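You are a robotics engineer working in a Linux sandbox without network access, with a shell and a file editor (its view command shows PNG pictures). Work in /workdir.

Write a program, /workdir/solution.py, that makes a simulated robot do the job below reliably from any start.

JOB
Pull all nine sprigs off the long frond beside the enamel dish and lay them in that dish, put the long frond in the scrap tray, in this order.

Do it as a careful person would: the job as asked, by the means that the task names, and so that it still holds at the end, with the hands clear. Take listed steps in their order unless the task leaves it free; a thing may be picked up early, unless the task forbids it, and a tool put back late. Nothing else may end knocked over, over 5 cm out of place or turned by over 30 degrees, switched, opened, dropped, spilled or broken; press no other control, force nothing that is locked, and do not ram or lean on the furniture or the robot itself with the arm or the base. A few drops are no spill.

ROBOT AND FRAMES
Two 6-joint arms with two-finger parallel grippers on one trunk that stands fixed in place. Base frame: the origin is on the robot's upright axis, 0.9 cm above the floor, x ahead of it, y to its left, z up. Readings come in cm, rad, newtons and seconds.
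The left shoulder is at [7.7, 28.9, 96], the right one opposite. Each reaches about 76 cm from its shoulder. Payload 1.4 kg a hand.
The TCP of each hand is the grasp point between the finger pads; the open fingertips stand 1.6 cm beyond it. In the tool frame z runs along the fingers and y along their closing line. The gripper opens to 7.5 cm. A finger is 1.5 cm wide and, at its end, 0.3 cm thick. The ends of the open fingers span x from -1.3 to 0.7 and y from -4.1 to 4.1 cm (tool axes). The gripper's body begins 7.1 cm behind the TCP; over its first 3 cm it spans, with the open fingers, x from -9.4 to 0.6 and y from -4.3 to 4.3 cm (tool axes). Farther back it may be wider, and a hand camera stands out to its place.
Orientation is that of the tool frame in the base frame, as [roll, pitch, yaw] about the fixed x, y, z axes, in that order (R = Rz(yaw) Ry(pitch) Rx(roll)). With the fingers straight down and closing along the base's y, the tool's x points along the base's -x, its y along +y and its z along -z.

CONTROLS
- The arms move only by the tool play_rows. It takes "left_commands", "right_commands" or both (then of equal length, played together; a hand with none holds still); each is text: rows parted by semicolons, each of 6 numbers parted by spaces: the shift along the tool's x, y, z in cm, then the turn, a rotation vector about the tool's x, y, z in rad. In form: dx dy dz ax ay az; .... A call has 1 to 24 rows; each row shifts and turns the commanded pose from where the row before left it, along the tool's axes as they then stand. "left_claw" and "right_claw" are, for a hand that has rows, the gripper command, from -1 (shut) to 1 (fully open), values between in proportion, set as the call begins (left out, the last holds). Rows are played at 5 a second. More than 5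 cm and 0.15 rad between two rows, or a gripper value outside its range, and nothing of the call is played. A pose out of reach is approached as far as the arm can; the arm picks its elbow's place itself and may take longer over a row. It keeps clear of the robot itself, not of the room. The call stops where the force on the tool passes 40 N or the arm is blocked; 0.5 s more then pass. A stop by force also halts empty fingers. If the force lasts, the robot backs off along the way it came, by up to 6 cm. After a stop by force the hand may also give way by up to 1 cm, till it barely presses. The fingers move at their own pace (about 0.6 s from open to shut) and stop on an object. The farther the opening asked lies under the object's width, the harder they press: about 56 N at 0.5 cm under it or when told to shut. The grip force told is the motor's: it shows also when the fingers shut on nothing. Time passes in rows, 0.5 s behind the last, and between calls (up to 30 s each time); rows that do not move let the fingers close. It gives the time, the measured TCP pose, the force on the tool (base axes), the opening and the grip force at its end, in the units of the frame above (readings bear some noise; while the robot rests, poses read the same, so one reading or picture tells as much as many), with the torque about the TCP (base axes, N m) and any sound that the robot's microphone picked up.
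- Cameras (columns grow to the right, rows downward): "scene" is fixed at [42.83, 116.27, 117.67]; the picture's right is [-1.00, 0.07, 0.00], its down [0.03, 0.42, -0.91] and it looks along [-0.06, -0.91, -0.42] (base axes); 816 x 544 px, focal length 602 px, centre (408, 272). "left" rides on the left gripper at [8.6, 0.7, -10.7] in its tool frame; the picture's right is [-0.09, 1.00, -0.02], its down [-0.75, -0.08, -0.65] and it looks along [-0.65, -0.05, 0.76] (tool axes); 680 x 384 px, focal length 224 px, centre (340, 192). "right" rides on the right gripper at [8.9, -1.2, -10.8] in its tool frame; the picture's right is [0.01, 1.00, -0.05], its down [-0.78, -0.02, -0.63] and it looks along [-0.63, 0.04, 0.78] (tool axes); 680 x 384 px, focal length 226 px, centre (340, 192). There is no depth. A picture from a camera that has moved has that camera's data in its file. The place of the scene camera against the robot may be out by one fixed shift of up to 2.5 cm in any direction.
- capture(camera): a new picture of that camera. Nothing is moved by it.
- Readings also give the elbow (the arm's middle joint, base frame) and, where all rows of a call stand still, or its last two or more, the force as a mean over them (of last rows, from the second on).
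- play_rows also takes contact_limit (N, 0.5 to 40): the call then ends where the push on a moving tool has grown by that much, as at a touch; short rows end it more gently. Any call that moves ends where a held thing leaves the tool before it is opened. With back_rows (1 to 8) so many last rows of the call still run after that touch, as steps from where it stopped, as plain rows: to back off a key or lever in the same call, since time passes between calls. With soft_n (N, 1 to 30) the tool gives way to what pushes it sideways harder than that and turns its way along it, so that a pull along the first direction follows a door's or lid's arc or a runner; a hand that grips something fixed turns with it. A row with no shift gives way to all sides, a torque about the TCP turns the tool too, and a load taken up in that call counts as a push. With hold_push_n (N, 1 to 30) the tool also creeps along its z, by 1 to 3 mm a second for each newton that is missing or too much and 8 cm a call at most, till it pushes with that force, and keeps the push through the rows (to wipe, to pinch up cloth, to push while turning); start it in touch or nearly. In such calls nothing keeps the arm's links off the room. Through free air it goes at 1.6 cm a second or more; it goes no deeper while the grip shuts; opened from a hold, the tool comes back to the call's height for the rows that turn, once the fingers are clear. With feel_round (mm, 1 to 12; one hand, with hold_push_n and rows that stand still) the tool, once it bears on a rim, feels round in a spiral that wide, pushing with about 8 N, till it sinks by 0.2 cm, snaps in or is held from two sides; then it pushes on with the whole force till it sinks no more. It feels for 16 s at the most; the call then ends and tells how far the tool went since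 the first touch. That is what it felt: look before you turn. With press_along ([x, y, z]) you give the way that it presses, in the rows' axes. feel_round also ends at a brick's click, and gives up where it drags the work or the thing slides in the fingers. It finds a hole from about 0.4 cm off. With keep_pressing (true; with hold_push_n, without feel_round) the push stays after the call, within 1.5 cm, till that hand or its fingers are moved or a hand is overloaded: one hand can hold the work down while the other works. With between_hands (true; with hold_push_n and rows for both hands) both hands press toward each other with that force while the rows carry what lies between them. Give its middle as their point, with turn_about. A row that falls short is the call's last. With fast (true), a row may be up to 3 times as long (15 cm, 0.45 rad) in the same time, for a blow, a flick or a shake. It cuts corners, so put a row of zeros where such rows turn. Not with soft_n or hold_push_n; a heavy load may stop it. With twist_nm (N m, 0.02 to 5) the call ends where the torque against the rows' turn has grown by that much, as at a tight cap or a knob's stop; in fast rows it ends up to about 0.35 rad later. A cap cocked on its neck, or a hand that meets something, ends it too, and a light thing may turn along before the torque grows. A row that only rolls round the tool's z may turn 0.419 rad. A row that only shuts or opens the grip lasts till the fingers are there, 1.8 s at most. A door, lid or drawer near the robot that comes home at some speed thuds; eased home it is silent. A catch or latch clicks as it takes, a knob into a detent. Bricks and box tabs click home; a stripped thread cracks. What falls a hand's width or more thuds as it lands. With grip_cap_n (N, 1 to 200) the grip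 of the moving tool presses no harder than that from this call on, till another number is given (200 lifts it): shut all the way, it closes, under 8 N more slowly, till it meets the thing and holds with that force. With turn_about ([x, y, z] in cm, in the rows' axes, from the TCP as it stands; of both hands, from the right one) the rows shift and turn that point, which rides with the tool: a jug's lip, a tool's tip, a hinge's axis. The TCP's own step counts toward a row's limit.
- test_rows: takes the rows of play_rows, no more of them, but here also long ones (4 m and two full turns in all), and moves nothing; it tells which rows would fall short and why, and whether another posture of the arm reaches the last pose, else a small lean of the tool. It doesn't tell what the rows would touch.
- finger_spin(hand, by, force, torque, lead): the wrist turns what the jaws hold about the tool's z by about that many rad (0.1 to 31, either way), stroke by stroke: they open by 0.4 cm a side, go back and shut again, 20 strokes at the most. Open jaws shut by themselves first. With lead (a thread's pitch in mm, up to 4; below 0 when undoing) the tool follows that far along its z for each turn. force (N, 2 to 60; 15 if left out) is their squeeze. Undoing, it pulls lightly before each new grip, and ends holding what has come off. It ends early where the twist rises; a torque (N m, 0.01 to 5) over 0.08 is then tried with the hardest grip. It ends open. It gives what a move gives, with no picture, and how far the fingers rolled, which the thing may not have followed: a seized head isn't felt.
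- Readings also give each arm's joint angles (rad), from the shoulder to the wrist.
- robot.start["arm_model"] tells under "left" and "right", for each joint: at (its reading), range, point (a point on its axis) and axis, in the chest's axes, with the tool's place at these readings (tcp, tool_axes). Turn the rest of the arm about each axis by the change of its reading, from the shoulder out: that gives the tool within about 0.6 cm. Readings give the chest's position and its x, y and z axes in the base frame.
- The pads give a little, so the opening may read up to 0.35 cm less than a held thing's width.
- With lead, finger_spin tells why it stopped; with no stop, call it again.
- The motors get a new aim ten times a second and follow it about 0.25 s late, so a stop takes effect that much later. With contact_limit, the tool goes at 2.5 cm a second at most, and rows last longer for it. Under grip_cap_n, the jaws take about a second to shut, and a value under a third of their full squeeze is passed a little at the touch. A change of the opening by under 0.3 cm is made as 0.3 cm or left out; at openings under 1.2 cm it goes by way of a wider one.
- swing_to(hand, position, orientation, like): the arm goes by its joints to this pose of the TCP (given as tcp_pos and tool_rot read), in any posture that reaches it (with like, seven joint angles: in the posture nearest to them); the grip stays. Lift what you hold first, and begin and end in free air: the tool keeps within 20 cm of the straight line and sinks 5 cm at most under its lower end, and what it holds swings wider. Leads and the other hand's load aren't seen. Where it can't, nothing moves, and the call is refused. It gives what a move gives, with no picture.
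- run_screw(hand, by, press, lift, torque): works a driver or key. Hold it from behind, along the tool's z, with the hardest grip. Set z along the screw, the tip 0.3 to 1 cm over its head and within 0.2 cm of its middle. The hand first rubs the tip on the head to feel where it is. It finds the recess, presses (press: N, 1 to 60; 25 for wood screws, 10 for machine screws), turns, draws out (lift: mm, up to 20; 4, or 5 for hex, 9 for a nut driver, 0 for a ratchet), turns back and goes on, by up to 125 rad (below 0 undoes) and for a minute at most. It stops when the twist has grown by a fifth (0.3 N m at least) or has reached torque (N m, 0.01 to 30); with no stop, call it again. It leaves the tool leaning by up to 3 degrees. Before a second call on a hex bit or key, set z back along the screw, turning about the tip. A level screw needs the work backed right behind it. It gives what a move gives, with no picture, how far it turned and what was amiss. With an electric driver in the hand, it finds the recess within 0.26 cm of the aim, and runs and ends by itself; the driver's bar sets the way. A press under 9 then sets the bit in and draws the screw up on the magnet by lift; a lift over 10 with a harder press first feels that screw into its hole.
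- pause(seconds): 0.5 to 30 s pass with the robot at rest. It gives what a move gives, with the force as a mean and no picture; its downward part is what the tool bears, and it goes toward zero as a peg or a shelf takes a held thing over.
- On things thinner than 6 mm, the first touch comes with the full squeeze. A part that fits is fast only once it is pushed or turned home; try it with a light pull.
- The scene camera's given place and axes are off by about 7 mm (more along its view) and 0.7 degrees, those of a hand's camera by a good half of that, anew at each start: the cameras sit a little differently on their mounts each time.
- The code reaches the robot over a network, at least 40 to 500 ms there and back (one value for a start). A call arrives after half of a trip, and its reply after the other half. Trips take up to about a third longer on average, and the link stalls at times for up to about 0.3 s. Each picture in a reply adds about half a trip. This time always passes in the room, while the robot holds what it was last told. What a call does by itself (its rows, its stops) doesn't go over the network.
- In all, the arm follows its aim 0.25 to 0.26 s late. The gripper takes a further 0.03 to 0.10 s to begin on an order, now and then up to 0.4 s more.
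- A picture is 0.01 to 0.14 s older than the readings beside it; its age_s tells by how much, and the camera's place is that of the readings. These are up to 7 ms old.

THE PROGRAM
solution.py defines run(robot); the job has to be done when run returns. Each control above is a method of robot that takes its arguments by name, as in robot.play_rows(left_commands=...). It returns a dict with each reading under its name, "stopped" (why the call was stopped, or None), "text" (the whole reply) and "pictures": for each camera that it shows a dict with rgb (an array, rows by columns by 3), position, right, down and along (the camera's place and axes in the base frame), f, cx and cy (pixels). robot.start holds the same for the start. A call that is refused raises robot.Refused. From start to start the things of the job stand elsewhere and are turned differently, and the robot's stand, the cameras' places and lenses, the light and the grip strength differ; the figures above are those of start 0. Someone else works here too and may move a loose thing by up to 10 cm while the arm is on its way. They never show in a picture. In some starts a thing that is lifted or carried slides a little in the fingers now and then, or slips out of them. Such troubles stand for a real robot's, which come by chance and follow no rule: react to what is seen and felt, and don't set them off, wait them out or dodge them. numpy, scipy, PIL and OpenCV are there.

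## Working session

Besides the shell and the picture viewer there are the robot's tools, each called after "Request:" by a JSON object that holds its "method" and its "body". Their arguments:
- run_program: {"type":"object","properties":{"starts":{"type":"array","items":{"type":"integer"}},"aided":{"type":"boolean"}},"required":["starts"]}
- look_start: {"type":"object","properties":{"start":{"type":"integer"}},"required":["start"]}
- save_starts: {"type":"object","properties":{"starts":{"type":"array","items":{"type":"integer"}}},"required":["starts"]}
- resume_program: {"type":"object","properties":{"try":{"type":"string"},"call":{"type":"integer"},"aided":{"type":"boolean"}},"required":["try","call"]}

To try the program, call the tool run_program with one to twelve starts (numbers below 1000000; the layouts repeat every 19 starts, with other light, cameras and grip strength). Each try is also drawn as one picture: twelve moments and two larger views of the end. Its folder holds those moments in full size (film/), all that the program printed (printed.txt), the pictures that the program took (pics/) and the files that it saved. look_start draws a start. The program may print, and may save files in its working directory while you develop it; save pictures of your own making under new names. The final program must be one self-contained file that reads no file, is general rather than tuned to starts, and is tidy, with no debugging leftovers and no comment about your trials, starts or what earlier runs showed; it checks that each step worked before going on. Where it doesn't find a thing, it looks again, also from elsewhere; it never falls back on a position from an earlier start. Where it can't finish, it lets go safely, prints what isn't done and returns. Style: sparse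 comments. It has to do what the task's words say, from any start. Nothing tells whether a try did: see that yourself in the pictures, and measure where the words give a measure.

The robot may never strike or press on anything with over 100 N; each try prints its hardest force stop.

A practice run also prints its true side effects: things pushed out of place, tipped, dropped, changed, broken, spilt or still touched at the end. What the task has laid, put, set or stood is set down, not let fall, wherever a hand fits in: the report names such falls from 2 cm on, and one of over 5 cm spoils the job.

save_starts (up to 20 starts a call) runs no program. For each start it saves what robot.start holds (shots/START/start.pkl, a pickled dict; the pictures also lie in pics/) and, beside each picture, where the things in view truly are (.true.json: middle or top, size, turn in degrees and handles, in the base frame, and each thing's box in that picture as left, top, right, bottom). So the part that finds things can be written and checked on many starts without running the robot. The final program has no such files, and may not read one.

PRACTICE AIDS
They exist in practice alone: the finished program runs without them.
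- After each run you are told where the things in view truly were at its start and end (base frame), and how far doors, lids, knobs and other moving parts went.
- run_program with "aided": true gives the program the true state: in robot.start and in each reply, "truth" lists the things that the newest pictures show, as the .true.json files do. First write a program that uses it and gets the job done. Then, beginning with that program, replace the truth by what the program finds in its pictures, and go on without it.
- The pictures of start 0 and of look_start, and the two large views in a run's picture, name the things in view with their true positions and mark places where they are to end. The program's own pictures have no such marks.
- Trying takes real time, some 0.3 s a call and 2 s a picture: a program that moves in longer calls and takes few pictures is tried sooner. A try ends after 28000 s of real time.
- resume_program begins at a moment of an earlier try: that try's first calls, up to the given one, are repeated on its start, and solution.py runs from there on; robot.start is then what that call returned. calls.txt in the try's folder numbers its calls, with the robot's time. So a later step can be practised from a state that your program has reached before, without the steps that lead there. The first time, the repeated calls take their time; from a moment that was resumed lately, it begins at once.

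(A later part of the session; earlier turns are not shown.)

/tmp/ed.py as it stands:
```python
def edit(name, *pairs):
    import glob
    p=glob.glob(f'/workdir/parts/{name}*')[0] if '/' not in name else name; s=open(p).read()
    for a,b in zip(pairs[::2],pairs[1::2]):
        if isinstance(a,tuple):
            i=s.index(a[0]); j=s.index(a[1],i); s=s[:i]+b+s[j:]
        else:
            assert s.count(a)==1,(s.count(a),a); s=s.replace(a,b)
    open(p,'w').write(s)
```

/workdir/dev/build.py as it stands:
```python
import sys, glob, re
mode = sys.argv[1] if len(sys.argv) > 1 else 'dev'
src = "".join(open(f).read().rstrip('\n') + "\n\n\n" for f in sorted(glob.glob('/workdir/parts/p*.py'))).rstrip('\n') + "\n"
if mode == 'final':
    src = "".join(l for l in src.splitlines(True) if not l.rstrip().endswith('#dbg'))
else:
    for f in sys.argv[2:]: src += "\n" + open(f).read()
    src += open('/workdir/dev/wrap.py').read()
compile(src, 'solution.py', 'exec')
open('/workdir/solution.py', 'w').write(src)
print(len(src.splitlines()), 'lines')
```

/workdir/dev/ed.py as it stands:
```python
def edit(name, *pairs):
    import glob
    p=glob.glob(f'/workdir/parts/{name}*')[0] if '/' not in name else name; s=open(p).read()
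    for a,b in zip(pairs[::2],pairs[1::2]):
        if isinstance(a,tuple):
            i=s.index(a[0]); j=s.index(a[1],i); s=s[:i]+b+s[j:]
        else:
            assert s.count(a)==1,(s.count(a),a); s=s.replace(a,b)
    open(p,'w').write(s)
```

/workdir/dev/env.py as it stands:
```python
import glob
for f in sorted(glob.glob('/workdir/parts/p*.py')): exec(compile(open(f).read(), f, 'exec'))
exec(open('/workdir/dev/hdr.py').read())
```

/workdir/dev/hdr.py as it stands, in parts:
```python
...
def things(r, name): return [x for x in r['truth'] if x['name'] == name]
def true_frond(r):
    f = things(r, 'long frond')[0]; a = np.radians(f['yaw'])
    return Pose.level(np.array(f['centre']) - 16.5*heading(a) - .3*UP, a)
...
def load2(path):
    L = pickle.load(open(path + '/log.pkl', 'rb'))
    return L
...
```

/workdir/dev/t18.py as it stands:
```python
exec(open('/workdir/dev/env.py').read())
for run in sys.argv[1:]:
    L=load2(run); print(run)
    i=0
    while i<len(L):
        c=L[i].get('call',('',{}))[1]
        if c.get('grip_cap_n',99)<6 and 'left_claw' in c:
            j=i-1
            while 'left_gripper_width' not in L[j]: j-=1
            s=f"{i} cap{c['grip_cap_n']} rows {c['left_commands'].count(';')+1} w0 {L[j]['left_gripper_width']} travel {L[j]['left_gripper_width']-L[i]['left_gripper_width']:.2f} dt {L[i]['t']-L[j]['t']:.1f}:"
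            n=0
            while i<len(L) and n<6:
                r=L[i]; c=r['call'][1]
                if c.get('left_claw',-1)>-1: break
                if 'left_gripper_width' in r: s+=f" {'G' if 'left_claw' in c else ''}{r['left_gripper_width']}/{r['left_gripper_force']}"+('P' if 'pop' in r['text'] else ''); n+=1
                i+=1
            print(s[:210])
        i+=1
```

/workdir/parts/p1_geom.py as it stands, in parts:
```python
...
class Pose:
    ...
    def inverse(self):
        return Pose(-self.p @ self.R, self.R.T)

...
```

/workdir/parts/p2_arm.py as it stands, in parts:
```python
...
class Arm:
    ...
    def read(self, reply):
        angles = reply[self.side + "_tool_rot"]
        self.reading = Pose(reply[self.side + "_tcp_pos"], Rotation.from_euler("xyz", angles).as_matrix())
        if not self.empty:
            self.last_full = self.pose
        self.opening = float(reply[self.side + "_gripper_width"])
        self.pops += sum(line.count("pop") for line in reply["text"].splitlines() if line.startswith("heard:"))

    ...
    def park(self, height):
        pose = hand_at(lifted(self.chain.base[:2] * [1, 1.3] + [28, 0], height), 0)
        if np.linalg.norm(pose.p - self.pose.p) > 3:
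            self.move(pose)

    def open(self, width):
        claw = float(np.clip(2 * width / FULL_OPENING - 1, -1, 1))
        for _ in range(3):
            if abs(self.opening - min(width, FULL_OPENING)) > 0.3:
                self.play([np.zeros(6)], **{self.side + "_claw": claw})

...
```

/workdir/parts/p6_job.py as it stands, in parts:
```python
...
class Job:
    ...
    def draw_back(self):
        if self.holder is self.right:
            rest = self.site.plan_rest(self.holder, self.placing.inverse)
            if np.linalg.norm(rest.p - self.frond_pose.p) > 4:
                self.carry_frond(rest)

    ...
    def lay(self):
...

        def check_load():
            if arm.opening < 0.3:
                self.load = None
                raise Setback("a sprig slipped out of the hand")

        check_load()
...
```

```bash
cd /workdir; python3 - <<'E'
exec(open('/workdir/dev/ed.py').read())
edit('p6',"""        check_load()
        self.draw_back()
""","""        check_load()
        self.draw_back()
        if self.holder is None:
            arm.other.park(self.bench + 20)
""")
E
python3 dev/build.py dev; python3 dev/mock.py slip 3 6| cut -c1-220
```

```text
1686 lines
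    pluck SETBACK the frond slipped out of the hand
    lay SETBACK a sprig slipped out of the hand
    pluck SETBACK the frond slipped out of the hand
    scrap_stem SETBACK the frond slipped out of the hand
3 in dish 9 stem -2.4 regrips 1 502s 305 calls 86 pics cpu 15 pick_up_frond/frond-rim:0.59 pluck/hands:1.48 pluck/bowl left:-0.51 lay/bowl left:-0.56 scrap_stem/fall:-2.7
    pluck SETBACK the frond slipped out of the hand
    lay SETBACK a sprig slipped out of the hand
    pluck SETBACK the frond slipped out of the hand
    scrap_stem SETBACK the frond slipped out of the hand
6 in dish 9 stem -2.4 regrips 1 500s 303 calls 85 pics cpu 14 learn_frond/bowl right:-2.44 pluck/hands:1.48 pick_up_frond/frond-rim:0.52 scrap_stem/bowl left:-3.38 scrap_stem/bowl frond:-1.28 scrap_stem/fall:-2.7
```

Request:
{"method": "run_program", "body": {"starts": [77,80,81,82,84,88], "aided": true}}

```text
start 77: the program ran to its end; ended at 640 s after 419 calls; force stops 0; side effects: none; picture: runs/023_start77/film.png
truly, at the start (base frame, cm): enamel dish middle [40.4, 6.1, 77.5], turned 92.0 degrees; leafy sprig middle [43.1, -41.1, 76.9], turned 76.0 degrees; leafy sprig middle [34.3, -39.5, 76.9], turned 76.0 degrees; leafy sprig middle [44.4, -33.7, 76.9], turned 76.0 degrees; leafy sprig middle [36.3, -32.0, 76.9], turned 76.0 degrees; leafy sprig middle [45.9, -26.1, 76.9], turned 76.0 degrees; leafy sprig middle [39.1, -24.2, 76.9], turned 76.0 degrees; leafy sprig middle [47.3, -19.6, 76.9], turned 76.0 degrees; leafy sprig middle [41.2, -17.5, 76.9], turned 76.0 degrees; leafy sprig middle [45.1, -13.2, 76.9], turned 76.0 degrees; long frond middle [40.5, -33.0, 76.3], turned 76.0 degrees; scrap tray top [36.3, 45.1, 76.4], turned 86.0 degrees
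truly, at the end (base frame, cm): enamel dish middle [41.1, 8.6, 77.5], turned 94.0 degrees; leafy sprig middle [46.5, 0.7, 77.3], turned 89.0 degrees; leafy sprig middle [41.7, 8.1, 79.2], turned 145.0 degrees; leafy sprig middle [42.2, 11.5, 77.5], turned 134.0 degrees; leafy sprig middle [35.6, 12.1, 77.5], turned 58.0 degrees; leafy sprig middle [45.7, 13.6, 77.3], turned 53.0 degrees; leafy sprig middle [42.1, 3.8, 77.3], turned 61.0 degrees; leafy sprig middle [39.8, 15.7, 77.6], turned 80.0 degrees; leafy sprig middle [44.7, 18.6, 77.3], turned 6.0 degrees; leafy sprig middle [35.7, 18.3, 77.3], turned 146.0 degrees; long frond middle [36.2, 45.4, 76.7], turned 87.0 degrees; scrap tray top [36.6, 45.0, 76.4], turned 86.0 degrees; scrap tray middle [36.6, 45.0, 77.7], turned 86.0 degrees; moringa sprig middle [56.1, 54.3, 77.3], turned 91.0 degrees; moringa sprig middle [57.0, 56.4, 78.4], turned 91.0 degrees; moringa sprig middle [61.0, 52.0, 78.8], turned 91.0 degrees

start 80: the program ran to its end; ended at 536 s after 314 calls; force stops 0; side effects: none; picture: runs/023_start80/film.png
truly, at the start (base frame, cm): enamel dish middle [53.0, 3.0, 76.0], turned 82.0 degrees; leafy sprig middle [62.0, -44.7, 75.4], turned 97.0 degrees; leafy sprig middle [53.2, -46.1, 75.4], turned 97.0 degrees; leafy sprig middle [60.7, -37.2, 75.4], turned 97.0 degrees; leafy sprig middle [52.5, -38.4, 75.4], turned 97.0 degrees; leafy sprig middle [59.5, -29.5, 75.4], turned 97.0 degrees; leafy sprig middle [52.4, -30.1, 75.4], turned 97.0 degrees; leafy sprig middle [58.6, -23.0, 75.4], turned 97.0 degrees; leafy sprig middle [52.2, -23.1, 75.4], turned 97.0 degrees; leafy sprig middle [54.4, -17.8, 75.4], turned 97.0 degrees; long frond middle [56.8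, -37.8, 74.8], turned 97.0 degrees; scrap tray top [55.5, 42.4, 74.9], turned 92.0 degrees
truly, at the end (base frame, cm): enamel dish middle [53.0, 3.0, 76.0], turned 82.0 degrees; leafy sprig middle [56.7, -43.6, 75.4], turned 93.0 degrees; leafy sprig middle [47.8, -44.4, 75.4], turned 93.0 degrees; leafy sprig middle [55.9, -36.1, 75.4], turned 93.0 degrees; leafy sprig middle [47.6, -36.7, 75.4], turned 93.0 degrees; leafy sprig middle [56.7, 4.8, 75.8], turned -167.0 degrees; leafy sprig middle [49.9, 8.1, 75.8], turned 82.0 degrees; leafy sprig middle [58.5, 13.1, 75.8], turned 116.0 degrees; long frond middle [52.0, -36.4, 74.8], turned 93.0 degrees; scrap tray top [55.5, 42.4, 74.9], turned 92.0 degrees
Not done: not all sprigs are in the dish, and the frond isn't in the scrap tray (the frond isn't where it was expected).

start 81: the program ran to its end; ended at 609 s after 345 calls; force stops 0; side effects: none; picture: runs/023_start81/film.png
truly, at the start (base frame, cm): enamel dish middle [49.0, 16.5, 77.3], turned 101.0 degrees; leafy sprig middle [47.9, -35.5, 76.7], turned 69.0 degrees; leafy sprig middle [39.4, -32.7, 76.7], turned 69.0 degrees; leafy sprig middle [50.1, -28.2, 76.7], turned 69.0 degrees; leafy sprig middle [42.3, -25.6, 76.7], turned 69.0 degrees; leafy sprig middle [52.5, -20.9, 76.7], turned 69.0 degrees; leafy sprig middle [46.0, -18.1, 76.7], turned 69.0 degrees; leafy sprig middle [54.8, -14.6, 76.7], turned 69.0 degrees; leafy sprig middle [49.0, -11.8, 76.7], turned 69.0 degrees; leafy sprig middle [53.4, -8.0, 76.7], turned 69.0 degrees; long frond middle [46.4, -27.0, 76.1], turned 69.0 degrees; scrap tray top [51.0, 59.1, 76.2], turned 87.0 degrees
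truly, at the end (base frame, cm): enamel dish middle [49.0, 16.4, 77.3], turned 101.0 degrees; leafy sprig middle [51.0, 10.9, 77.1], turned 74.0 degrees; leafy sprig middle [44.4, 4.2, 78.5], turned 99.0 degrees; leafy sprig middle [54.1, 17.0, 77.1], turned 130.0 degrees; leafy sprig middle [47.5, 17.6, 77.3], turned 44.0 degrees; leafy sprig middle [51.6, 21.9, 77.1], turned 101.0 degrees; leafy sprig middle [42.6, 20.6, 77.1], turned 81.0 degrees; leafy sprig middle [47.0, 24.6, 77.3], turned 129.0 degrees; leafy sprig middle [51.9, 27.0, 77.1], turned 3.0 degrees; leafy sprig middle [42.5, 25.7, 77.1], turned 151.0 degrees; long frond middle [50.9, 59.1, 76.5], turned -92.0 degrees; scrap tray top [50.9, 59.1, 76.2], turned 87.0 degrees; scrap tray middle [50.9, 59.1, 77.5], turned 87.0 degrees; moringa sprig middle [67.6, 62.5, 77.1], turned 89.0 degrees; moringa sprig middle [68.6, 64.5, 78.2], turned 89.0 degrees; moringa sprig middle [71.0, 67.1, 78.9], turned 89.0 degrees

start 82: the program ran to its end; ended at 545 s after 438 calls; force stops 0; side effects: none; picture: runs/023_start82/film.png
truly, at the start (base frame, cm): enamel dish middle [35.3, 18.7, 75.6], turned 100.0 degrees; leafy sprig middle [52.2, -27.5, 75.0], turned 111.0 degrees; leafy sprig middle [44.1, -31.1, 75.0], turned 111.0 degrees; leafy sprig middle [49.1, -20.6, 75.0], turned 111.0 degrees; leafy sprig middle [41.5, -23.9, 75.0], turned 111.0 degrees; leafy sprig middle [45.9, -13.5, 75.0], turned 111.0 degrees; leafy sprig middle [39.3, -15.8, 75.0], turned 111.0 degrees; leafy sprig middle [43.4, -7.4, 75.0], turned 111.0 degrees; leafy sprig middle [37.2, -9.2, 75.0], turned 111.0 degrees; leafy sprig middle [38.0, -3.4, 75.0], turned 111.0 degrees; long frond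 middle [45.5, -22.2, 74.4], turned 111.0 degrees; scrap tray top [35.4, 56.9, 74.5], turned 112.0 degrees; steel bowl middle [66.0, 30.5, 80.7], turned 97.0 degrees
truly, at the end (base frame, cm): enamel dish middle [35.3, 18.7, 75.6], turned 100.0 degrees; leafy sprig middle [44.6, -27.2, 75.0], turned 96.0 degrees; leafy sprig middle [35.7, -28.6, 75.0], turned 96.0 degrees; leafy sprig middle [43.3, -19.8, 75.0], turned 96.0 degrees; leafy sprig middle [35.2, -20.9, 75.0], turned 96.0 degrees; leafy sprig middle [37.7, 22.8, 75.4], turned 68.0 degrees; leafy sprig middle [29.3, 22.8, 75.4], turned 79.0 degrees; leafy sprig middle [33.8, 26.5, 75.7], turned 148.0 degrees; leafy sprig middle [39.0, 29.0, 75.4], turned 10.0 degrees; leafy sprig middle [29.2, 27.8, 75.4], turned 154.0 degrees; long frond middle [39.5, -20.4, 74.4], turned 96.0 degrees; scrap tray top [35.4, 56.9, 74.5], turned 112.0 degrees; steel bowl middle [66.0, 30.5, 80.7], turned 97.0 degrees
Not done: not all sprigs are in the dish, and the frond isn't in the scrap tray (the left hand didn't come into line).

start 84: the program ran to its end; ended at 786 s after 466 calls; force stops 0; side effects: long sprig was dropped, not set down; picture: runs/023_start84/film.png
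truly, at the start (base frame, cm): enamel dish middle [45.7, 20.7, 76.4], turned 96.0 degrees; leafy sprig middle [57.8, -27.8, 75.8], turned 103.0 degrees; leafy sprig middle [49.2, -30.3, 75.8], turned 103.0 degrees; leafy sprig middle [55.6, -20.6, 75.8], turned 103.0 degrees; leafy sprig middle [47.6, -22.8, 75.8], turned 103.0 degrees; leafy sprig middle [53.5, -13.1, 75.8], turned 103.0 degrees; leafy sprig middle [46.6, -14.5, 75.8], turned 103.0 degrees; leafy sprig middle [51.9, -6.7, 75.8], turned 103.0 degrees; leafy sprig middle [45.5, -7.6, 75.8], turned 103.0 degrees; leafy sprig middle [47.1, -2.0, 75.8], turned 103.0 degrees; long frond middle [51.8, -21.7, 75.2], turned 103.0 degrees; scrap tray top [41.8, 57.6, 75.3], turned 81.0 degrees
truly, at the end (base frame, cm): enamel dish middle [45.7, 20.7, 76.4], turned 96.0 degrees; leafy sprig middle [48.7, 12.9, 76.2], turned -126.0 degrees; leafy sprig middle [50.5, 19.4, 76.5], turned 30.0 degrees; leafy sprig middle [41.2, 17.7, 76.2], turned 164.0 degrees; leafy sprig middle [45.7, 21.5, 76.2], turned 107.0 degrees; leafy sprig middle [44.5, 27.2, 76.6], turned 129.0 degrees; leafy sprig middle [39.6, 31.4, 76.2], turned 141.0 degrees; leafy sprig middle [50.5, 26.7, 76.2], turned 138.0 degrees; leafy sprig middle [39.8, 26.3, 76.2], turned 145.0 degrees; leafy sprig middle [48.1, 31.0, 76.2], turned 30.0 degrees; long frond middle [39.3, 38.9, 78.7], turned -98.0 degrees; scrap tray top [41.8, 57.6, 75.3], turned 81.0 degrees; scrap tray middle [41.8, 57.6, 76.7], turned 81.0 degrees; moringa sprig middle [61.4, 66.8, 76.3], turned 94.0 degrees; moringa sprig middle [62.3, 68.9, 77.4], turned 94.0 degrees; moringa sprig middle [66.4, 64.7, 77.7], turned 94.0 degrees
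Not done: not all sprigs are in the dish, and the frond isn't in the scrap tray (a loose sprig is out of reach).

start 88: the program ran to its end; ended at 386 s after 308 calls; force stops 0; side effects: none; picture: runs/023_start88/film.png
truly, at the start (base frame, cm): enamel dish middle [50.2, 8.8, 76.6], turned 90.0 degrees; leafy sprig middle [59.7, -36.3, 76.1], turned 109.0 degrees; leafy sprig middle [51.4, -39.6, 76.1], turned 109.0 degrees; leafy sprig middle [56.8, -29.3, 76.1], turned 109.0 degrees; leafy sprig middle [49.1, -32.3, 76.1], turned 109.0 degrees; leafy sprig middle [54.0, -22.1, 76.1], turned 109.0 degrees; leafy sprig middle [47.2, -24.2, 76.1], turned 109.0 degrees; leafy sprig middle [51.7, -15.9, 76.1], turned 109.0 degrees; leafy sprig middle [45.4, -17.4, 76.1], turned 109.0 degrees; leafy sprig middle [46.4, -11.7, 76.1], turned 109.0 degrees; long frond middle [53.2, -30.8, 75.4], turned 109.0 degrees; scrap tray top [54.3, 44.5, 75.5], turned 98.0 degrees
truly, at the end (base frame, cm): enamel dish middle [50.2, 8.8, 76.6], turned 90.0 degrees; leafy sprig middle [51.6, -37.3, 76.1], turned 89.0 degrees; leafy sprig middle [42.4, -37.7, 76.1], turned 89.0 degrees; leafy sprig middle [51.3, -29.8, 76.1], turned 89.0 degrees; leafy sprig middle [42.7, -29.9, 76.1], turned 89.0 degrees; leafy sprig middle [53.6, 14.7, 77.3], turned -166.0 degrees; leafy sprig middle [44.4, 0.7, 76.5], turned 84.0 degrees; leafy sprig middle [48.6, 17.0, 76.7], turned 103.0 degrees; leafy sprig middle [55.7, 18.6, 76.4], turned 1.0 degrees; leafy sprig middle [45.0, 19.0, 76.5], turned 138.0 degrees; long frond middle [47.4, -29.9, 75.4], turned 89.0 degrees
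Not done: not all sprigs are in the dish, and the frond isn't in the scrap tray (the frond isn't where it was expected).
```

```bash
cd /workdir; cat > dev/n.sh <<'E'
#!/bin/bash
# compact notes: key events only
for r in "$@"; do echo "## $r"; grep -e SETBACK -e FAILED -e ATTACHED -e FORCE -e STRAY -e SHORT -e 'not seen' -e Trace -e snap $r/notes.txt | cut -c1-150 | head -${N:-14}; grep -e 'width.*pull' $r/notes.txt | sed -E 's/.*width ([0-9.]+) ([0-9.]+) pull \[.* ([0-9.-]+) *\]/\1>\2@\3/' | tr '\n' ' '; echo; done
E
chmod +x dev/n.sh; dev/n.sh runs/023*
```

```text
## runs/023_start77
[126 200s]      FORCE left 3.22 6.3
[127 201s]      FORCE left 3.22 6.1
[128 204s]      FORCE left 3.22 6.2
[130 207s]      FORCE left 3.22 6.6
[131 208s]      FORCE left 3.22 6.3
[133 210s]      FORCE left 3.22 6.3
[134 211s]      FORCE left 3.22 6.4
[153 241s] SETBACK no sprig came away in the fingers
[202 315s]      FORCE left 3.81 11.9
[263 406s] SETBACK the left arm stopped: stopped in row 4 (left hand): the held thing left the tool; the commanded pose is now the measured one
[273 426s] ATTACHED [0, 1] -> [0] [nan  0. nan nan nan nan nan nan nan]
[277 430s] SETBACK no sprig came away in the fingers
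[295 464s] SETBACK the left arm stopped: stopped in row 4 (left hand): the held thing left the tool; the commanded pose is now the measured one
[329 511s] ATTACHED [0] -> [] [ 0.  0. nan nan nan nan nan nan nan]
3.95>3.95@3. 4.2>4.2@1.9 3.22>3.22@1.9 0.0>0.0@0. 4.09>4.09@1.9 3.67>3.67@1.9 4.27>4.27@1.9 
## runs/023_start80
[135 245s]      FORCE left 2.96 6.7
[138 250s]      FORCE left 2.98 6.1
[170 305s]      FORCE left 3.26 10.4
[171 307s]      FORCE left 2.94 6.6
[172 308s]      FORCE left 2.96 6.7
[177 318s]      FORCE left 2.98 6.4
[180 321s]      FORCE left 2.98 6.2
[181 323s]      FORCE left 2.98 6.2
[231 402s] SETBACK the frond isn't where it was expected
[241 420s] SETBACK the frond isn't where it was expected
[250 437s] SETBACK the frond isn't where it was expected
[262 458s] SETBACK the frond isn't where it was expected
[275 479s] SETBACK the frond isn't where it was expected
[286 498s] SETBACK the frond isn't where it was expected
3.74>3.74@0.03 4.38>4.38@3. 2.98>2.98@0.03 2.96>2.98@1.9 3.9>3.9@1.9 
## runs/023_start81
[133 234s]      FORCE left 3.76 7.4
[267 467s] SETBACK the left arm stopped: stopped in row 4 (left hand): the held thing left the tool; the commanded pose is now the measured one
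[272 476s] ATTACHED [0, 1] -> [0] [nan  0.  0.  0.  0.  0.  0.  0.  0.]
[289 511s] SETBACK the left arm stopped: stopped in row 4 (left hand): the held thing left the tool; the commanded pose is now the measured one
[295 518s] SETBACK a sprig slipped out of the hand
[299 524s] STRAY left [-61.95  16.52   0.69] 700 108
4.22>4.22@3. 4.56>4.56@1.9 3.66>3.69@1.9 4.33>4.33@1.9 4.17>4.17@1.9 4.49>4.06@1.9 4.47>4.45@1.9 4.98>4.96@1.9 
## runs/023_start82
[122 179s]      FORCE left 2.91 6.2
[152 222s]      FORCE left 4.22 10.8
[153 224s]      FORCE left 3.73 7.0
[155 227s]      FORCE left 3.81 6.3
[156 229s]      FORCE left 3.81 6.1
[159 232s]      FORCE left 3.81 6.2
[161 234s]      SHORT left [ 0.2  -0.01  1.81] 0.46
[164 239s]      SHORT left [0.24 0.12 1.5 ] 0.15
[166 243s]      SHORT left [ 0.06 -0.19  1.76] 0.47
[170 248s]      SHORT left [ 0.02 -0.12  1.73] 0.47
[171 249s]      SHORT left [ 0.09 -0.1   1.72] 0.47
[172 250s]      SHORT left [ 0.13 -0.09  1.73] 0.47
[173 251s]      SHORT left [ 0.16 -0.09  1.73] 0.47
[175 253s]      SHORT left [ 0.03 -0.08  1.53] 0.48
4.22>4.22@3. 4.56>4.54@1.9 2.91>2.93@-0.01 4.54>4.22@1.9 3.71>3.71@1.9 
## runs/023_start84
[114 191s] SETBACK the left arm stopped: stopped in row 6 (left hand): the held thing left the tool; the commanded pose is now the measured one
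[115 194s] SETBACK the left arm stopped: stopped in row 6 (left hand): the held thing left the tool; the commanded pose is now the measured one
[141 236s] SETBACK the left arm stopped: stopped in row 3 (left hand): the held thing left the tool; the commanded pose is now the measured one
[147 243s] SETBACK a sprig slipped out of the hand
[231 378s]      FORCE left 3.77 15.8
[402 662s] STRAY left [-64.06   4.06   0.77] 581 108
[430 716s] STRAY right [15.05  5.51  0.9 ] 367 27
[430 716s] SETBACK a loose sprig is out of reach
[433 725s] STRAY right [14.98  5.44  0.9 ] 395 27
[433 725s] SETBACK a loose sprig is out of reach
[436 734s] STRAY right [15.11  5.45  0.9 ] 382 36
[436 734s] SETBACK a loose sprig is out of reach
[439 743s] STRAY right [15.03  5.46  0.9 ] 404 27
[439 743s] SETBACK a loose sprig is out of reach
3.77>3.77@0.01 4.29>4.29@0.07 4.08>4.06@-0.12 4.34>3.8@-0.01 3.67>3.69@0.03 4.29>4.26@1.9 4.47>4.47@1.9 4.81>4.42@1.9 3.9>3.9@1.9 
## runs/023_start88
[145 186s]      FORCE left 3.13 20.3
[147 189s]      FORCE left 3.08 6.4
[148 190s]      FORCE left 3.1 6.6
[149 193s]      FORCE left 3.1 6.2
[150 194s]      FORCE left 3.1 6.5
[151 196s]      FORCE left 3.1 6.2
[152 197s]      FORCE left 3.1 6.4
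[154 198s]      FORCE left 3.1 6.8
[176 225s] SETBACK the left arm stopped: stopped in row 3 (left hand): the held thing left the tool; the commanded pose is now the measured one
[214 271s]      SHORT left [ 0.68 -0.18  1.33] 0.98
[215 273s]      FORCE left 4.07 10.7
[215 273s]      SHORT left [ 1.64 -0.32  2.19] 1.02
[234 294s] SETBACK the frond isn't where it was expected
[243 308s] SETBACK the frond isn't where it was expected
3.96>3.96@1.9 4.39>4.39@1.9 3.08>3.08@1.9 4.71>4.71@1.9 4.39>4.39@1.9 
```

```bash
cd /workdir; cat dev/t17.py; python3 dev/t18.py runs/023* | cut -c1-170 | sed 's/cap1.5 rows 4 //'
```

```text
exec(open('/workdir/dev/env.py').read())
L=load2(sys.argv[1])
for c in map(int,sys.argv[2:]):
    print()
    base=None
    for i in range(c-2,c+7):
        r=L[i]
        if 'left_tcp_pos' not in r: continue
        p=np.array(r['left_tcp_pos']);q=np.array(r['right_tcp_pos'])
        f=things(r,'long frond')[0]; S=things(r,'leafy sprig')
        if base is None:
            s=min(S,key=lambda s:np.linalg.norm(s['centre']-p)); key=s['size']; base=(p,q,np.array(f['centre']),np.array(s['centre'])); print('sprig',s['size'],'rel tcp',s['centre']-p,'hand yaw',round(np.degrees(hand_yaw(Pose(p,Rotation.from_euler('xyz',r['left_tool_rot']).as_matrix())))))
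        s=min(S,key=lambda s:np.linalg.norm(np.array(s['size'])-key))
        print(i,'L',p-base[0],np.array(r['left_contact_force']),'R',q-base[1],np.array(r['right_contact_force']),'stem',f['centre']-base[2],f['yaw'],f['tilt'],'spr',s['centre']-base[3],s['yaw'],s['tilt'],r['left_gripper_width'],'P'*('pop' in r['text']))
        if 'pop' in r['text']: break
runs/023_start77
68 w0 6.79 travel 2.84 dt 4.1: G3.95/2.4 3.95/2.0 3.95/2.6 3.95/2.9P 3.95/2.2 3.95/1.7
92 w0 5.84 travel 1.64 dt 3.7: G4.2/2.9 4.2/2.8 4.2/3.3P 4.2/2.7 4.2/3.4 4.2/2.7
123 w0 5.92 travel 2.11 dt 4.0: G3.81/1.1 3.18/2.8 3.22/5.6 3.22/6.3P 3.22/6.1 3.22/6.2
152 w0 6.93 travel 6.93 dt 6.8: G0.0/46.2P 0.0/45.7
175 w0 6.4 travel 2.31 dt 4.5: G4.09/3.1 4.09/3.3 4.09/3.0P 4.09/2.7 4.09/2.7 4.09/2.0
202 w0 6.79 travel 2.98 dt 4.7: G3.81/11.9 3.67/6.0 3.67/5.5 3.67/5.2P 3.67/5.6 3.67/5.8
231 w0 6.58 travel 2.31 dt 4.3: G4.27/2.5 4.27/2.6 4.27/1.9P 4.27/2.1 4.27/2.0 4.27/2.7
261 w0 7.49 travel 2.38 dt 4.2: G5.11/2.0 5.11/1.4 3.92/0.3P 1.36/0.0 0.0/45.9 0.0/45.3
293 w0 7.49 travel 2.59 dt 4.6: G4.9/2.3 4.93/3.1 2.17/0.1P
runs/023_start80
73 w0 6.9 travel 3.16 dt 5.4: G3.74/4.9 3.74/4.4 3.74/4.2 3.74/4.5 3.74/4.4 3.74/4.6P
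105 w0 6.05 travel 1.67 dt 4.0: G4.38/1.5 4.38/2.4 4.38/2.3 4.38/2.2P 4.38/2.4 4.38/2.5
134 w0 5.89 travel 2.48 dt 4.8: G3.41/2.2 2.96/6.7 2.98/6.0 2.98/5.7 2.98/6.1 2.98/5.0
170 w0 6.37 travel 3.11 dt 5.4: G3.26/10.4 2.94/6.6 2.96/6.7 2.98/5.9P 2.98/5.8 2.98/5.3
210 w0 5.78 travel 1.88 dt 4.3: G3.9/2.9 3.9/2.7 3.9/2.3P 3.9/2.6 3.9/2.3 3.9/3.0
runs/023_start81
70 w0 6.9 travel 2.68 dt 4.6: G4.22/1.5 4.22/0.9 4.23/1.4 4.22/1.1P 4.22/0.9 4.22/0.9
98 w0 6.02 travel 1.46 dt 3.9: G4.56/1.6 4.56/0.9 4.56/1.1P 4.56/1.2 4.56/1.4 4.56/1.1
133 w0 5.85 travel 2.09 dt 4.6: G3.76/7.4 3.66/5.7 3.69/5.5P 3.69/5.9 3.69/5.5 3.69/5.2
159 w0 7.09 travel 2.76 dt 4.7: G4.33/2.4 4.33/2.3 4.33/1.8P 4.33/2.5 4.33/2.7 4.33/2.0
185 w0 6.63 travel 2.46 dt 4.9: G4.17/1.6 4.17/0.9 4.17/1.4P 4.17/1.1 4.17/1.0 4.17/0.9
212 w0 6.87 travel 2.38 dt 4.5: G4.49/1.7 4.49/1.2 4.06/2.5P 4.06/2.2 4.06/2.5 4.06/1.7
238 w0 6.95 travel 2.48 dt 5.2: G4.47/3.0 4.47/2.6 4.45/3.2P 4.47/2.6 4.47/2.8 4.47/2.3
265 w0 7.46 travel 2.34 dt 4.4: G5.12/1.4 5.12/0.9 4.3/0.2P 1.29/0.1 0.0/29.7 0.0/29.3
284 w0 7.5 travel 2.52 dt 4.9: G4.98/2.7 4.98/3.3 4.96/2.6P 4.96/2.4 4.96/2.4 3.32/0.1
runs/023_start82
71 w0 6.9 travel 2.68 dt 4.4: G4.22/0.6 4.22/1.4 4.22/1.8 4.22/1.4P 4.22/1.0 4.22/1.3
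97 w0 6.02 travel 1.46 dt 3.0: G4.56/1.1 4.56/1.6 4.54/1.5P 4.54/0.8 4.54/1.6 4.54/1.4
120 w0 5.55 travel 2.53 dt 4.4: G3.02/0.2 2.82/3.0 2.91/6.2 2.93/5.6 2.93/5.7 2.93/5.6
150 w0 6.93 travel 2.39 dt 3.8: G4.54/1.1 4.54/1.4 4.22/10.8P 3.73/7.0 3.81/5.1 3.81/6.3
182 w0 6.43 travel 2.61 dt 4.2: G3.82/11.5 3.71/6.1 3.71/5.2P 3.71/5.2 3.71/5.0 3.71/5.5
runs/023_start84
78 w0 6.89 travel 3.12 dt 5.5: G3.77/3.7 3.77/3.7 3.77/4.3 3.77/4.1 3.77/4.1 3.77/4.2P
109 w0 6.45 travel 1.98 dt 4.6: G4.47/1.5 4.47/1.6 4.47/1.2 4.47/1.3 4.47/1.7 3.17/1.8
132 cap3.0 rows 4 w0 6.42 travel 2.13 dt 4.0: G4.29/2.3 4.29/2.4 4.29/2.2 4.29/1.9 4.29/2.7 4.29/2.5P
172 w0 6.5 travel 2.44 dt 4.6: G4.06/2.1 4.08/2.0 4.06/1.4 4.06/1.9 4.06/1.8 4.06/2.1P
201 w0 6.99 travel 2.65 dt 4.7: G4.34/1.8 4.34/1.2 4.34/0.7 4.34/1.5 4.32/1.0 3.8/3.7P
231 w0 6.71 travel 2.94 dt 5.1: G3.77/15.8 3.67/5.4 3.69/5.3 3.69/5.4 3.69/5.1 3.69/5.0P
305 w0 7.02 travel 2.73 dt 4.2: G4.29/1.7 4.29/2.5 4.26/1.1P 4.26/1.7 4.26/1.7 4.26/2.2
330 w0 6.97 travel 2.50 dt 4.7: G4.47/3.1 4.47/3.2 4.47/2.8P 4.47/2.8 4.47/2.8 4.47/3.0
357 w0 7.46 travel 2.65 dt 4.6: G4.81/1.3 4.81/1.1 4.42/2.1P 4.42/2.4 4.42/1.7 4.42/1.7
389 w0 6.94 travel 3.07 dt 5.2: G3.87/4.1 3.9/4.2 3.9/4.7P 3.9/4.1 3.9/4.6 3.9/4.5
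runs/023_start88
83 w0 6.99 travel 3.03 dt 3.8: G3.96/2.8 3.96/2.5 3.96/2.3P 3.96/2.1 3.96/2.5 3.96/2.2
112 w0 5.96 travel 1.57 dt 2.9: G4.39/1.5 4.39/2.1 4.39/1.3P 4.39/1.9 4.39/2.1 4.39/1.4
145 w0 5.98 travel 2.85 dt 4.7: G3.13/20.3 3.08/6.0 3.08/6.4P 3.1/6.6 3.1/6.2 3.1/6.5
173 w0 7.11 travel 2.40 dt 3.8: G4.71/1.8 4.71/1.4 4.71/1.3P 3.61/0.0 1.52/0.1 0.02/0.1
204 w0 6.26 travel 1.87 dt 3.0: G4.39/1.8 4.39/1.5 4.39/1.4P 4.39/1.7 4.39/1.7 4.39/1.5
```

```bash
cd /workdir; cat > dev/t21.py <<'E'
exec(open('/workdir/dev/env.py').read())
import re
R=[]
for run in sys.argv[1:]:
    L=load2(run); N=open(run+'/notes.txt').read().splitlines()
    M=[(int(m[1]),int(m[2]),np.array(m[3].split(),float),float(m[4]),np.array(m[5].split(),float),float(m[6])) for l in N if (m:=re.match(r'\[(\d+) .*MEET left \[(\d)\].*tips \[(.*?)\] (\S+) \[(.*?)\] w (\S+)',l))]
    for i,r in enumerate(L):
        c=r.get('call',('',{}))[1]
        if c.get('grip_cap_n',99)<6 and 'left_claw' in c and 'grip_cap_n' not in L[i-1]['call'][1]:
            m=[m for m in M if m[0]<i][-1]; W=[]
            for q in L[i:]:
                if q['call'][1].get('left_claw',-1)>-1: break
                if 'left_gripper_width' in q:
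                    w=q['left_gripper_width']; P='pop' in q['text']
                    if not W or abs(w-last)>.12 or P: W.append(f"{w:.2f}/{q['left_gripper_force']:.0f}"+'P'*P); last=w
            R.append((m[1],(m[3]+90)%180-90,run[-3:].strip('t'),i,m[2][:2],m[3],m[4],m[5],' '.join(W[:5]),'LOST'*(last<.5)))
for r in sorted(R,key=lambda r:r[:2]): print(r[0],*r[2:])
f=true_frond(L[0])
for s in things(L[0],'leafy sprig'): print(f.inverse(s['centre']),s['size'])
E
python3 dev/t21.py runs/015_start* runs/023*
```

```text
0 68 325 [ 9.12 -3.77] -90.0 [-0.25  0.  ] 5.33 5.12/5 4.03/0P 2.51/0 0.00/27 LOST
0 77 293 [ 9.07 -3.34] -87.82 [-0.24 -0.3 ] 5.32 4.90/2 2.17/0P 
0 81 284 [ 9.29 -3.51] -87.82 [-0.24 -0.3 ] 5.35 4.98/3 4.96/3P 3.32/0 1.21/0 0.05/0 LOST
0 70 385 [ 9.21 -4.21] 115.12 [-0.5  0.3] 4.89 4.45/2 4.45/2P 
0 64 307 [ 8.91 -3.72] -62.62 [-0.5 -0.3] 4.9 4.64/2 4.41/16P 3.80/20 
0 84 389 [10.26 -5.11] 127.5 [-0.52  0.  ] 4.73 3.87/4 3.90/5P 
1 77 261 [8.64 3.75] -87.82 [-0.24 -0.3 ] 5.27 5.11/2 3.92/0P 1.36/0 0.00/46 LOST
1 81 265 [8.86 3.53] -80.32 [-0.24 -0.3 ] 5.44 5.12/1 4.30/0P 1.29/0 0.00/30 LOST
1 70 310 [9.08 4.17] -120.0 [-0.52  0.  ] 4.87 4.25/7 4.17/2P 3.86/8 
1 68 296 [8.76 3.66] -110.07 [-0.52 -0.15] 4.92 4.55/3 4.52/2P 4.03/5 
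1 84 357 [8.86 3.82] -95.07 [-0.52 -0.15] 5.22 4.81/1 4.42/2P 
1 64 279 [8.6  3.27] -92.62 [-0.5 -0.3] 5.13 4.72/2 4.72/2P 
2 64 220 [16.71 -3.42] -75.0 [-0.39  0.  ] 5.15 4.62/2 4.60/2P 
2 68 268 [16.56 -3.18] -75.0 [-0.25  0.  ] 5.1 4.59/4 4.55/2P 
2 70 275 [16.55 -3.27] -75.0 [-0.25  0.  ] 5.19 4.60/2 4.13/6P 
2 81 238 [16.82 -3.08] -75.0 [-0.25  0.  ] 5.15 4.47/3 4.45/3P 
2 84 330 [16.93 -3.08] -75.0 [-0.25  0.  ] 5.27 4.47/3 4.47/3P 
2 77 231 [16.39 -3.05] -67.5 [-0.25  0.  ] 4.89 4.27/2 4.27/2P 
3 70 242 [16.93  4.2 ] -120.0 [-0.25  0.  ] 4.67 3.90/6 3.86/4P 
3 64 194 [16.85  3.98] -112.5 [-0.25  0.  ] 4.64 4.18/2 4.16/2P 
3 68 240 [16.78  4.03] -112.5 [-0.25  0.  ] 4.6 4.03/4 4.03/2P 
3 77 202 [16.91  4.4 ] -112.5 [-0.25  0.  ] 4.56 3.81/12 3.67/6 3.67/5P 
3 81 212 [17.15  4.31] -112.5 [-0.25  0.  ] 4.66 4.49/2 4.06/2P 
3 84 305 [17.4   4.61] -112.5 [-0.25  0.  ] 4.76 4.29/2 4.26/1P 
4 64 165 [24.96 -4.23] -60.0 [-0.25  0.  ] 4.61 3.78/17 3.25/17 3.38/6 3.40/5P 
4 70 208 [24.68 -4.  ] -60.0 [-0.25  0.  ] 4.63 3.98/8 2.34/0P 0.00/0 LOST
4 77 175 [24.56 -3.83] -60.0 [-0.25  0.  ] 4.46 4.09/3 4.09/3P 
4 68 172 [24.79 -4.08] -58.92 [-0.24 -0.15] 4.45 4.06/14 3.86/6 3.86/5P 3.73/3 
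4 81 185 [25.31 -4.04] -52.5 [-0.25  0.  ] 4.49 4.17/2 4.17/1P 
4 82 182 [25.03 -3.93] -52.5 [-0.25  0.  ] 4.45 3.82/12 3.71/5P 
4 84 231 [25.5  -4.13] -52.5 [-0.25  0.  ] 4.52 3.77/16 3.69/5P 
4 88 204 [25.63 -4.8 ] 127.5 [-0.52  0.  ] 4.32 4.39/2 4.39/1P 4.07/11 
4 80 210 [25.83 -4.66] 135.0 [-0.52  0.  ] 4.33 3.90/3 3.90/2P 
5 80 170 [25.87  4.81] -127.5 [-0.52  0.  ] 4.17 3.26/10 2.94/7 2.98/6P 
5 64 137 [24.58  3.05] -105.0 [-0.25  0.  ] 4.65 4.16/2 4.14/2P 
5 70 176 [24.39  3.09] -105.0 [-0.25  0.  ] 4.64 4.10/2 4.10/2P 
5 76 158 [24.69  3.13] -105.0 [-0.25  0.  ] 4.73 4.15/4 4.10/1P 3.66/4 
5 84 201 [25.13  3.68] -105.0 [-0.25  0.  ] 4.86 4.34/2 3.80/4P 
5 68 145 [24.41  2.99] -103.92 [-0.24 -0.15] 4.62 4.49/3 3.99/0 3.96/4P 
5 77 152 [24.38  3.2 ] -97.5 [-0.25  0.  ] 4.73 0.00/46P LOST
5 81 159 [24.8   3.07] -97.5 [-0.25  0.  ] 4.9 4.33/2 4.33/2P 
5 82 150 [24.68  3.06] -97.5 [-0.25  0.  ] 4.81 4.54/1 4.22/11P 3.73/7 
5 88 173 [24.68  3.27] -96.42 [-0.24 -0.15] 4.88 4.71/2 4.71/1P 3.61/0 1.52/0 0.02/0 LOST
6 76 130 [31.26 -2.63] -75.0 [-0.25  0.  ] 4.54 3.89/3 3.49/5P 
6 82 120 [32.28 -4.46] -60.0 [-0.25  0.  ] 3.71 3.02/0 2.82/3 2.93/4P 
6 64 118 [32.47 -4.54] -52.5 [-0.25  0.  ] 3.8 3.42/2 3.04/18 0.00/24P LOST
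6 68 118 [32.29 -4.4 ] -52.5 [-0.25  0.  ] 3.71 3.27/13 3.17/4P 
6 70 149 [32.21 -4.51] -52.5 [-0.25  0.  ] 3.81 3.24/5 2.15/0P 0.00/46 LOST
6 77 123 [31.94 -4.2 ] -52.5 [-0.25  0.  ] 3.7 3.81/1 3.18/3 3.22/6P 
6 80 134 [32.77 -4.88] 127.5 [-0.25  0.  ] 3.63 3.41/2 2.96/7 2.98/6P 
6 88 145 [32.3  -4.35] -52.5 [-0.25  0.  ] 3.81 3.13/20 3.08/6P 
6 81 133 [31.7  -3.02] -45.0 [-0.25  0.  ] 4.48 3.76/7 3.69/6P 
6 84 172 [32.17 -3.14] -37.5 [-0.25  0.  ] 4.57 4.06/2 4.06/2P 
7 68 93 [32.33  3.55] -142.5 [-0.25  0.  ] 4.38 4.39/5 4.32/1P 
7 70 127 [32.3   3.64] -142.5 [-0.25  0.  ] 4.42 0.00/46P LOST
7 76 103 [32.74  3.64] -142.5 [-0.25  0.  ] 4.38 4.33/3 4.32/2P 
7 84 109 [33.37  3.86] -142.5 [-0.25  0.  ] 4.48 4.47/2 3.17/2 1.40/0 
7 84 132 [33.37  3.86] -142.5 [-0.25  0.  ] 4.48 4.29/2 4.29/2P 3.54/0 1.14/0 0.00/2 LOST
7 64 92 [31.58  2.95] -112.5 [-0.25  0.  ] 4.78 4.07/4 4.20/4P 
7 77 92 [31.33  3.21] -112.5 [-0.25  0.  ] 4.61 4.20/3 4.20/3P 
7 80 105 [31.68  3.26] -112.5 [-0.39  0.  ] 4.83 4.38/2 4.38/2P 
7 81 98 [31.95  3.26] -112.5 [-0.25  0.  ] 4.75 4.56/2 4.56/1P 
7 82 97 [31.77  3.22] -112.5 [-0.25  0.  ] 4.73 4.56/1 4.54/2P 
7 88 112 [31.72  3.19] -112.5 [-0.25  0.  ] 4.7 4.39/2 4.39/1P 
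8 64 69 [36.91  0.05] 165.0 [-0.25  0.  ] 4.49 3.86/3 3.72/3P 
8 68 68 [36.61  0.03] 165.0 [-0.25  0.  ] 4.2 3.89/3 3.73/3P 
8 70 77 [36.47  0.12] 165.0 [-0.25  0.  ] 4.38 3.78/4 3.74/2P 
8 76 77 [37.02  0.08] 165.0 [-0.25  0.  ] 4.39 3.88/3 3.86/2P 
8 84 78 [37.19  0.17] -15.0 [-0.25  0.  ] 4.55 3.77/4 3.77/4P 
8 77 68 [36.58  0.12] 172.5 [-0.25  0.  ] 4.44 3.95/2 3.95/3P 
8 80 73 [36.97  0.13] 172.5 [-0.25  0.  ] 4.52 3.74/5 3.74/5P 
8 81 70 [37.28  0.1 ] 172.5 [-0.25  0.  ] 4.48 4.22/2 4.22/1P 
8 82 71 [37.13  0.1 ] 172.5 [-0.25  0.  ] 4.5 4.22/1 4.22/1P 
8 88 83 [37.01  0.06] 172.5 [-0.25  0.  ] 4.55 3.96/3 3.96/2P 
[ 9.18 -4.36  1.  ] [6.1, 8.1, 1.8]
[8.77 4.57 1.  ] [5.5, 8.4, 1.8]
[16.75 -3.89  1.  ] [5.6, 7.2, 1.8]
[16.42  4.36  1.  ] [5.1, 8.1, 1.8]
[24.47 -3.59  1.  ] [5.4, 6.6, 1.8]
[24.69  3.52  1.  ] [5.7, 6.4, 1.8]
[31.08 -3.43  1.  ] [4.4, 6.5, 1.8]
[31.71  3.01  1.  ] [5.6, 5.4, 1.8]
[36.77  0.21  1.  ] [6.6, 4.5, 1.8]
```

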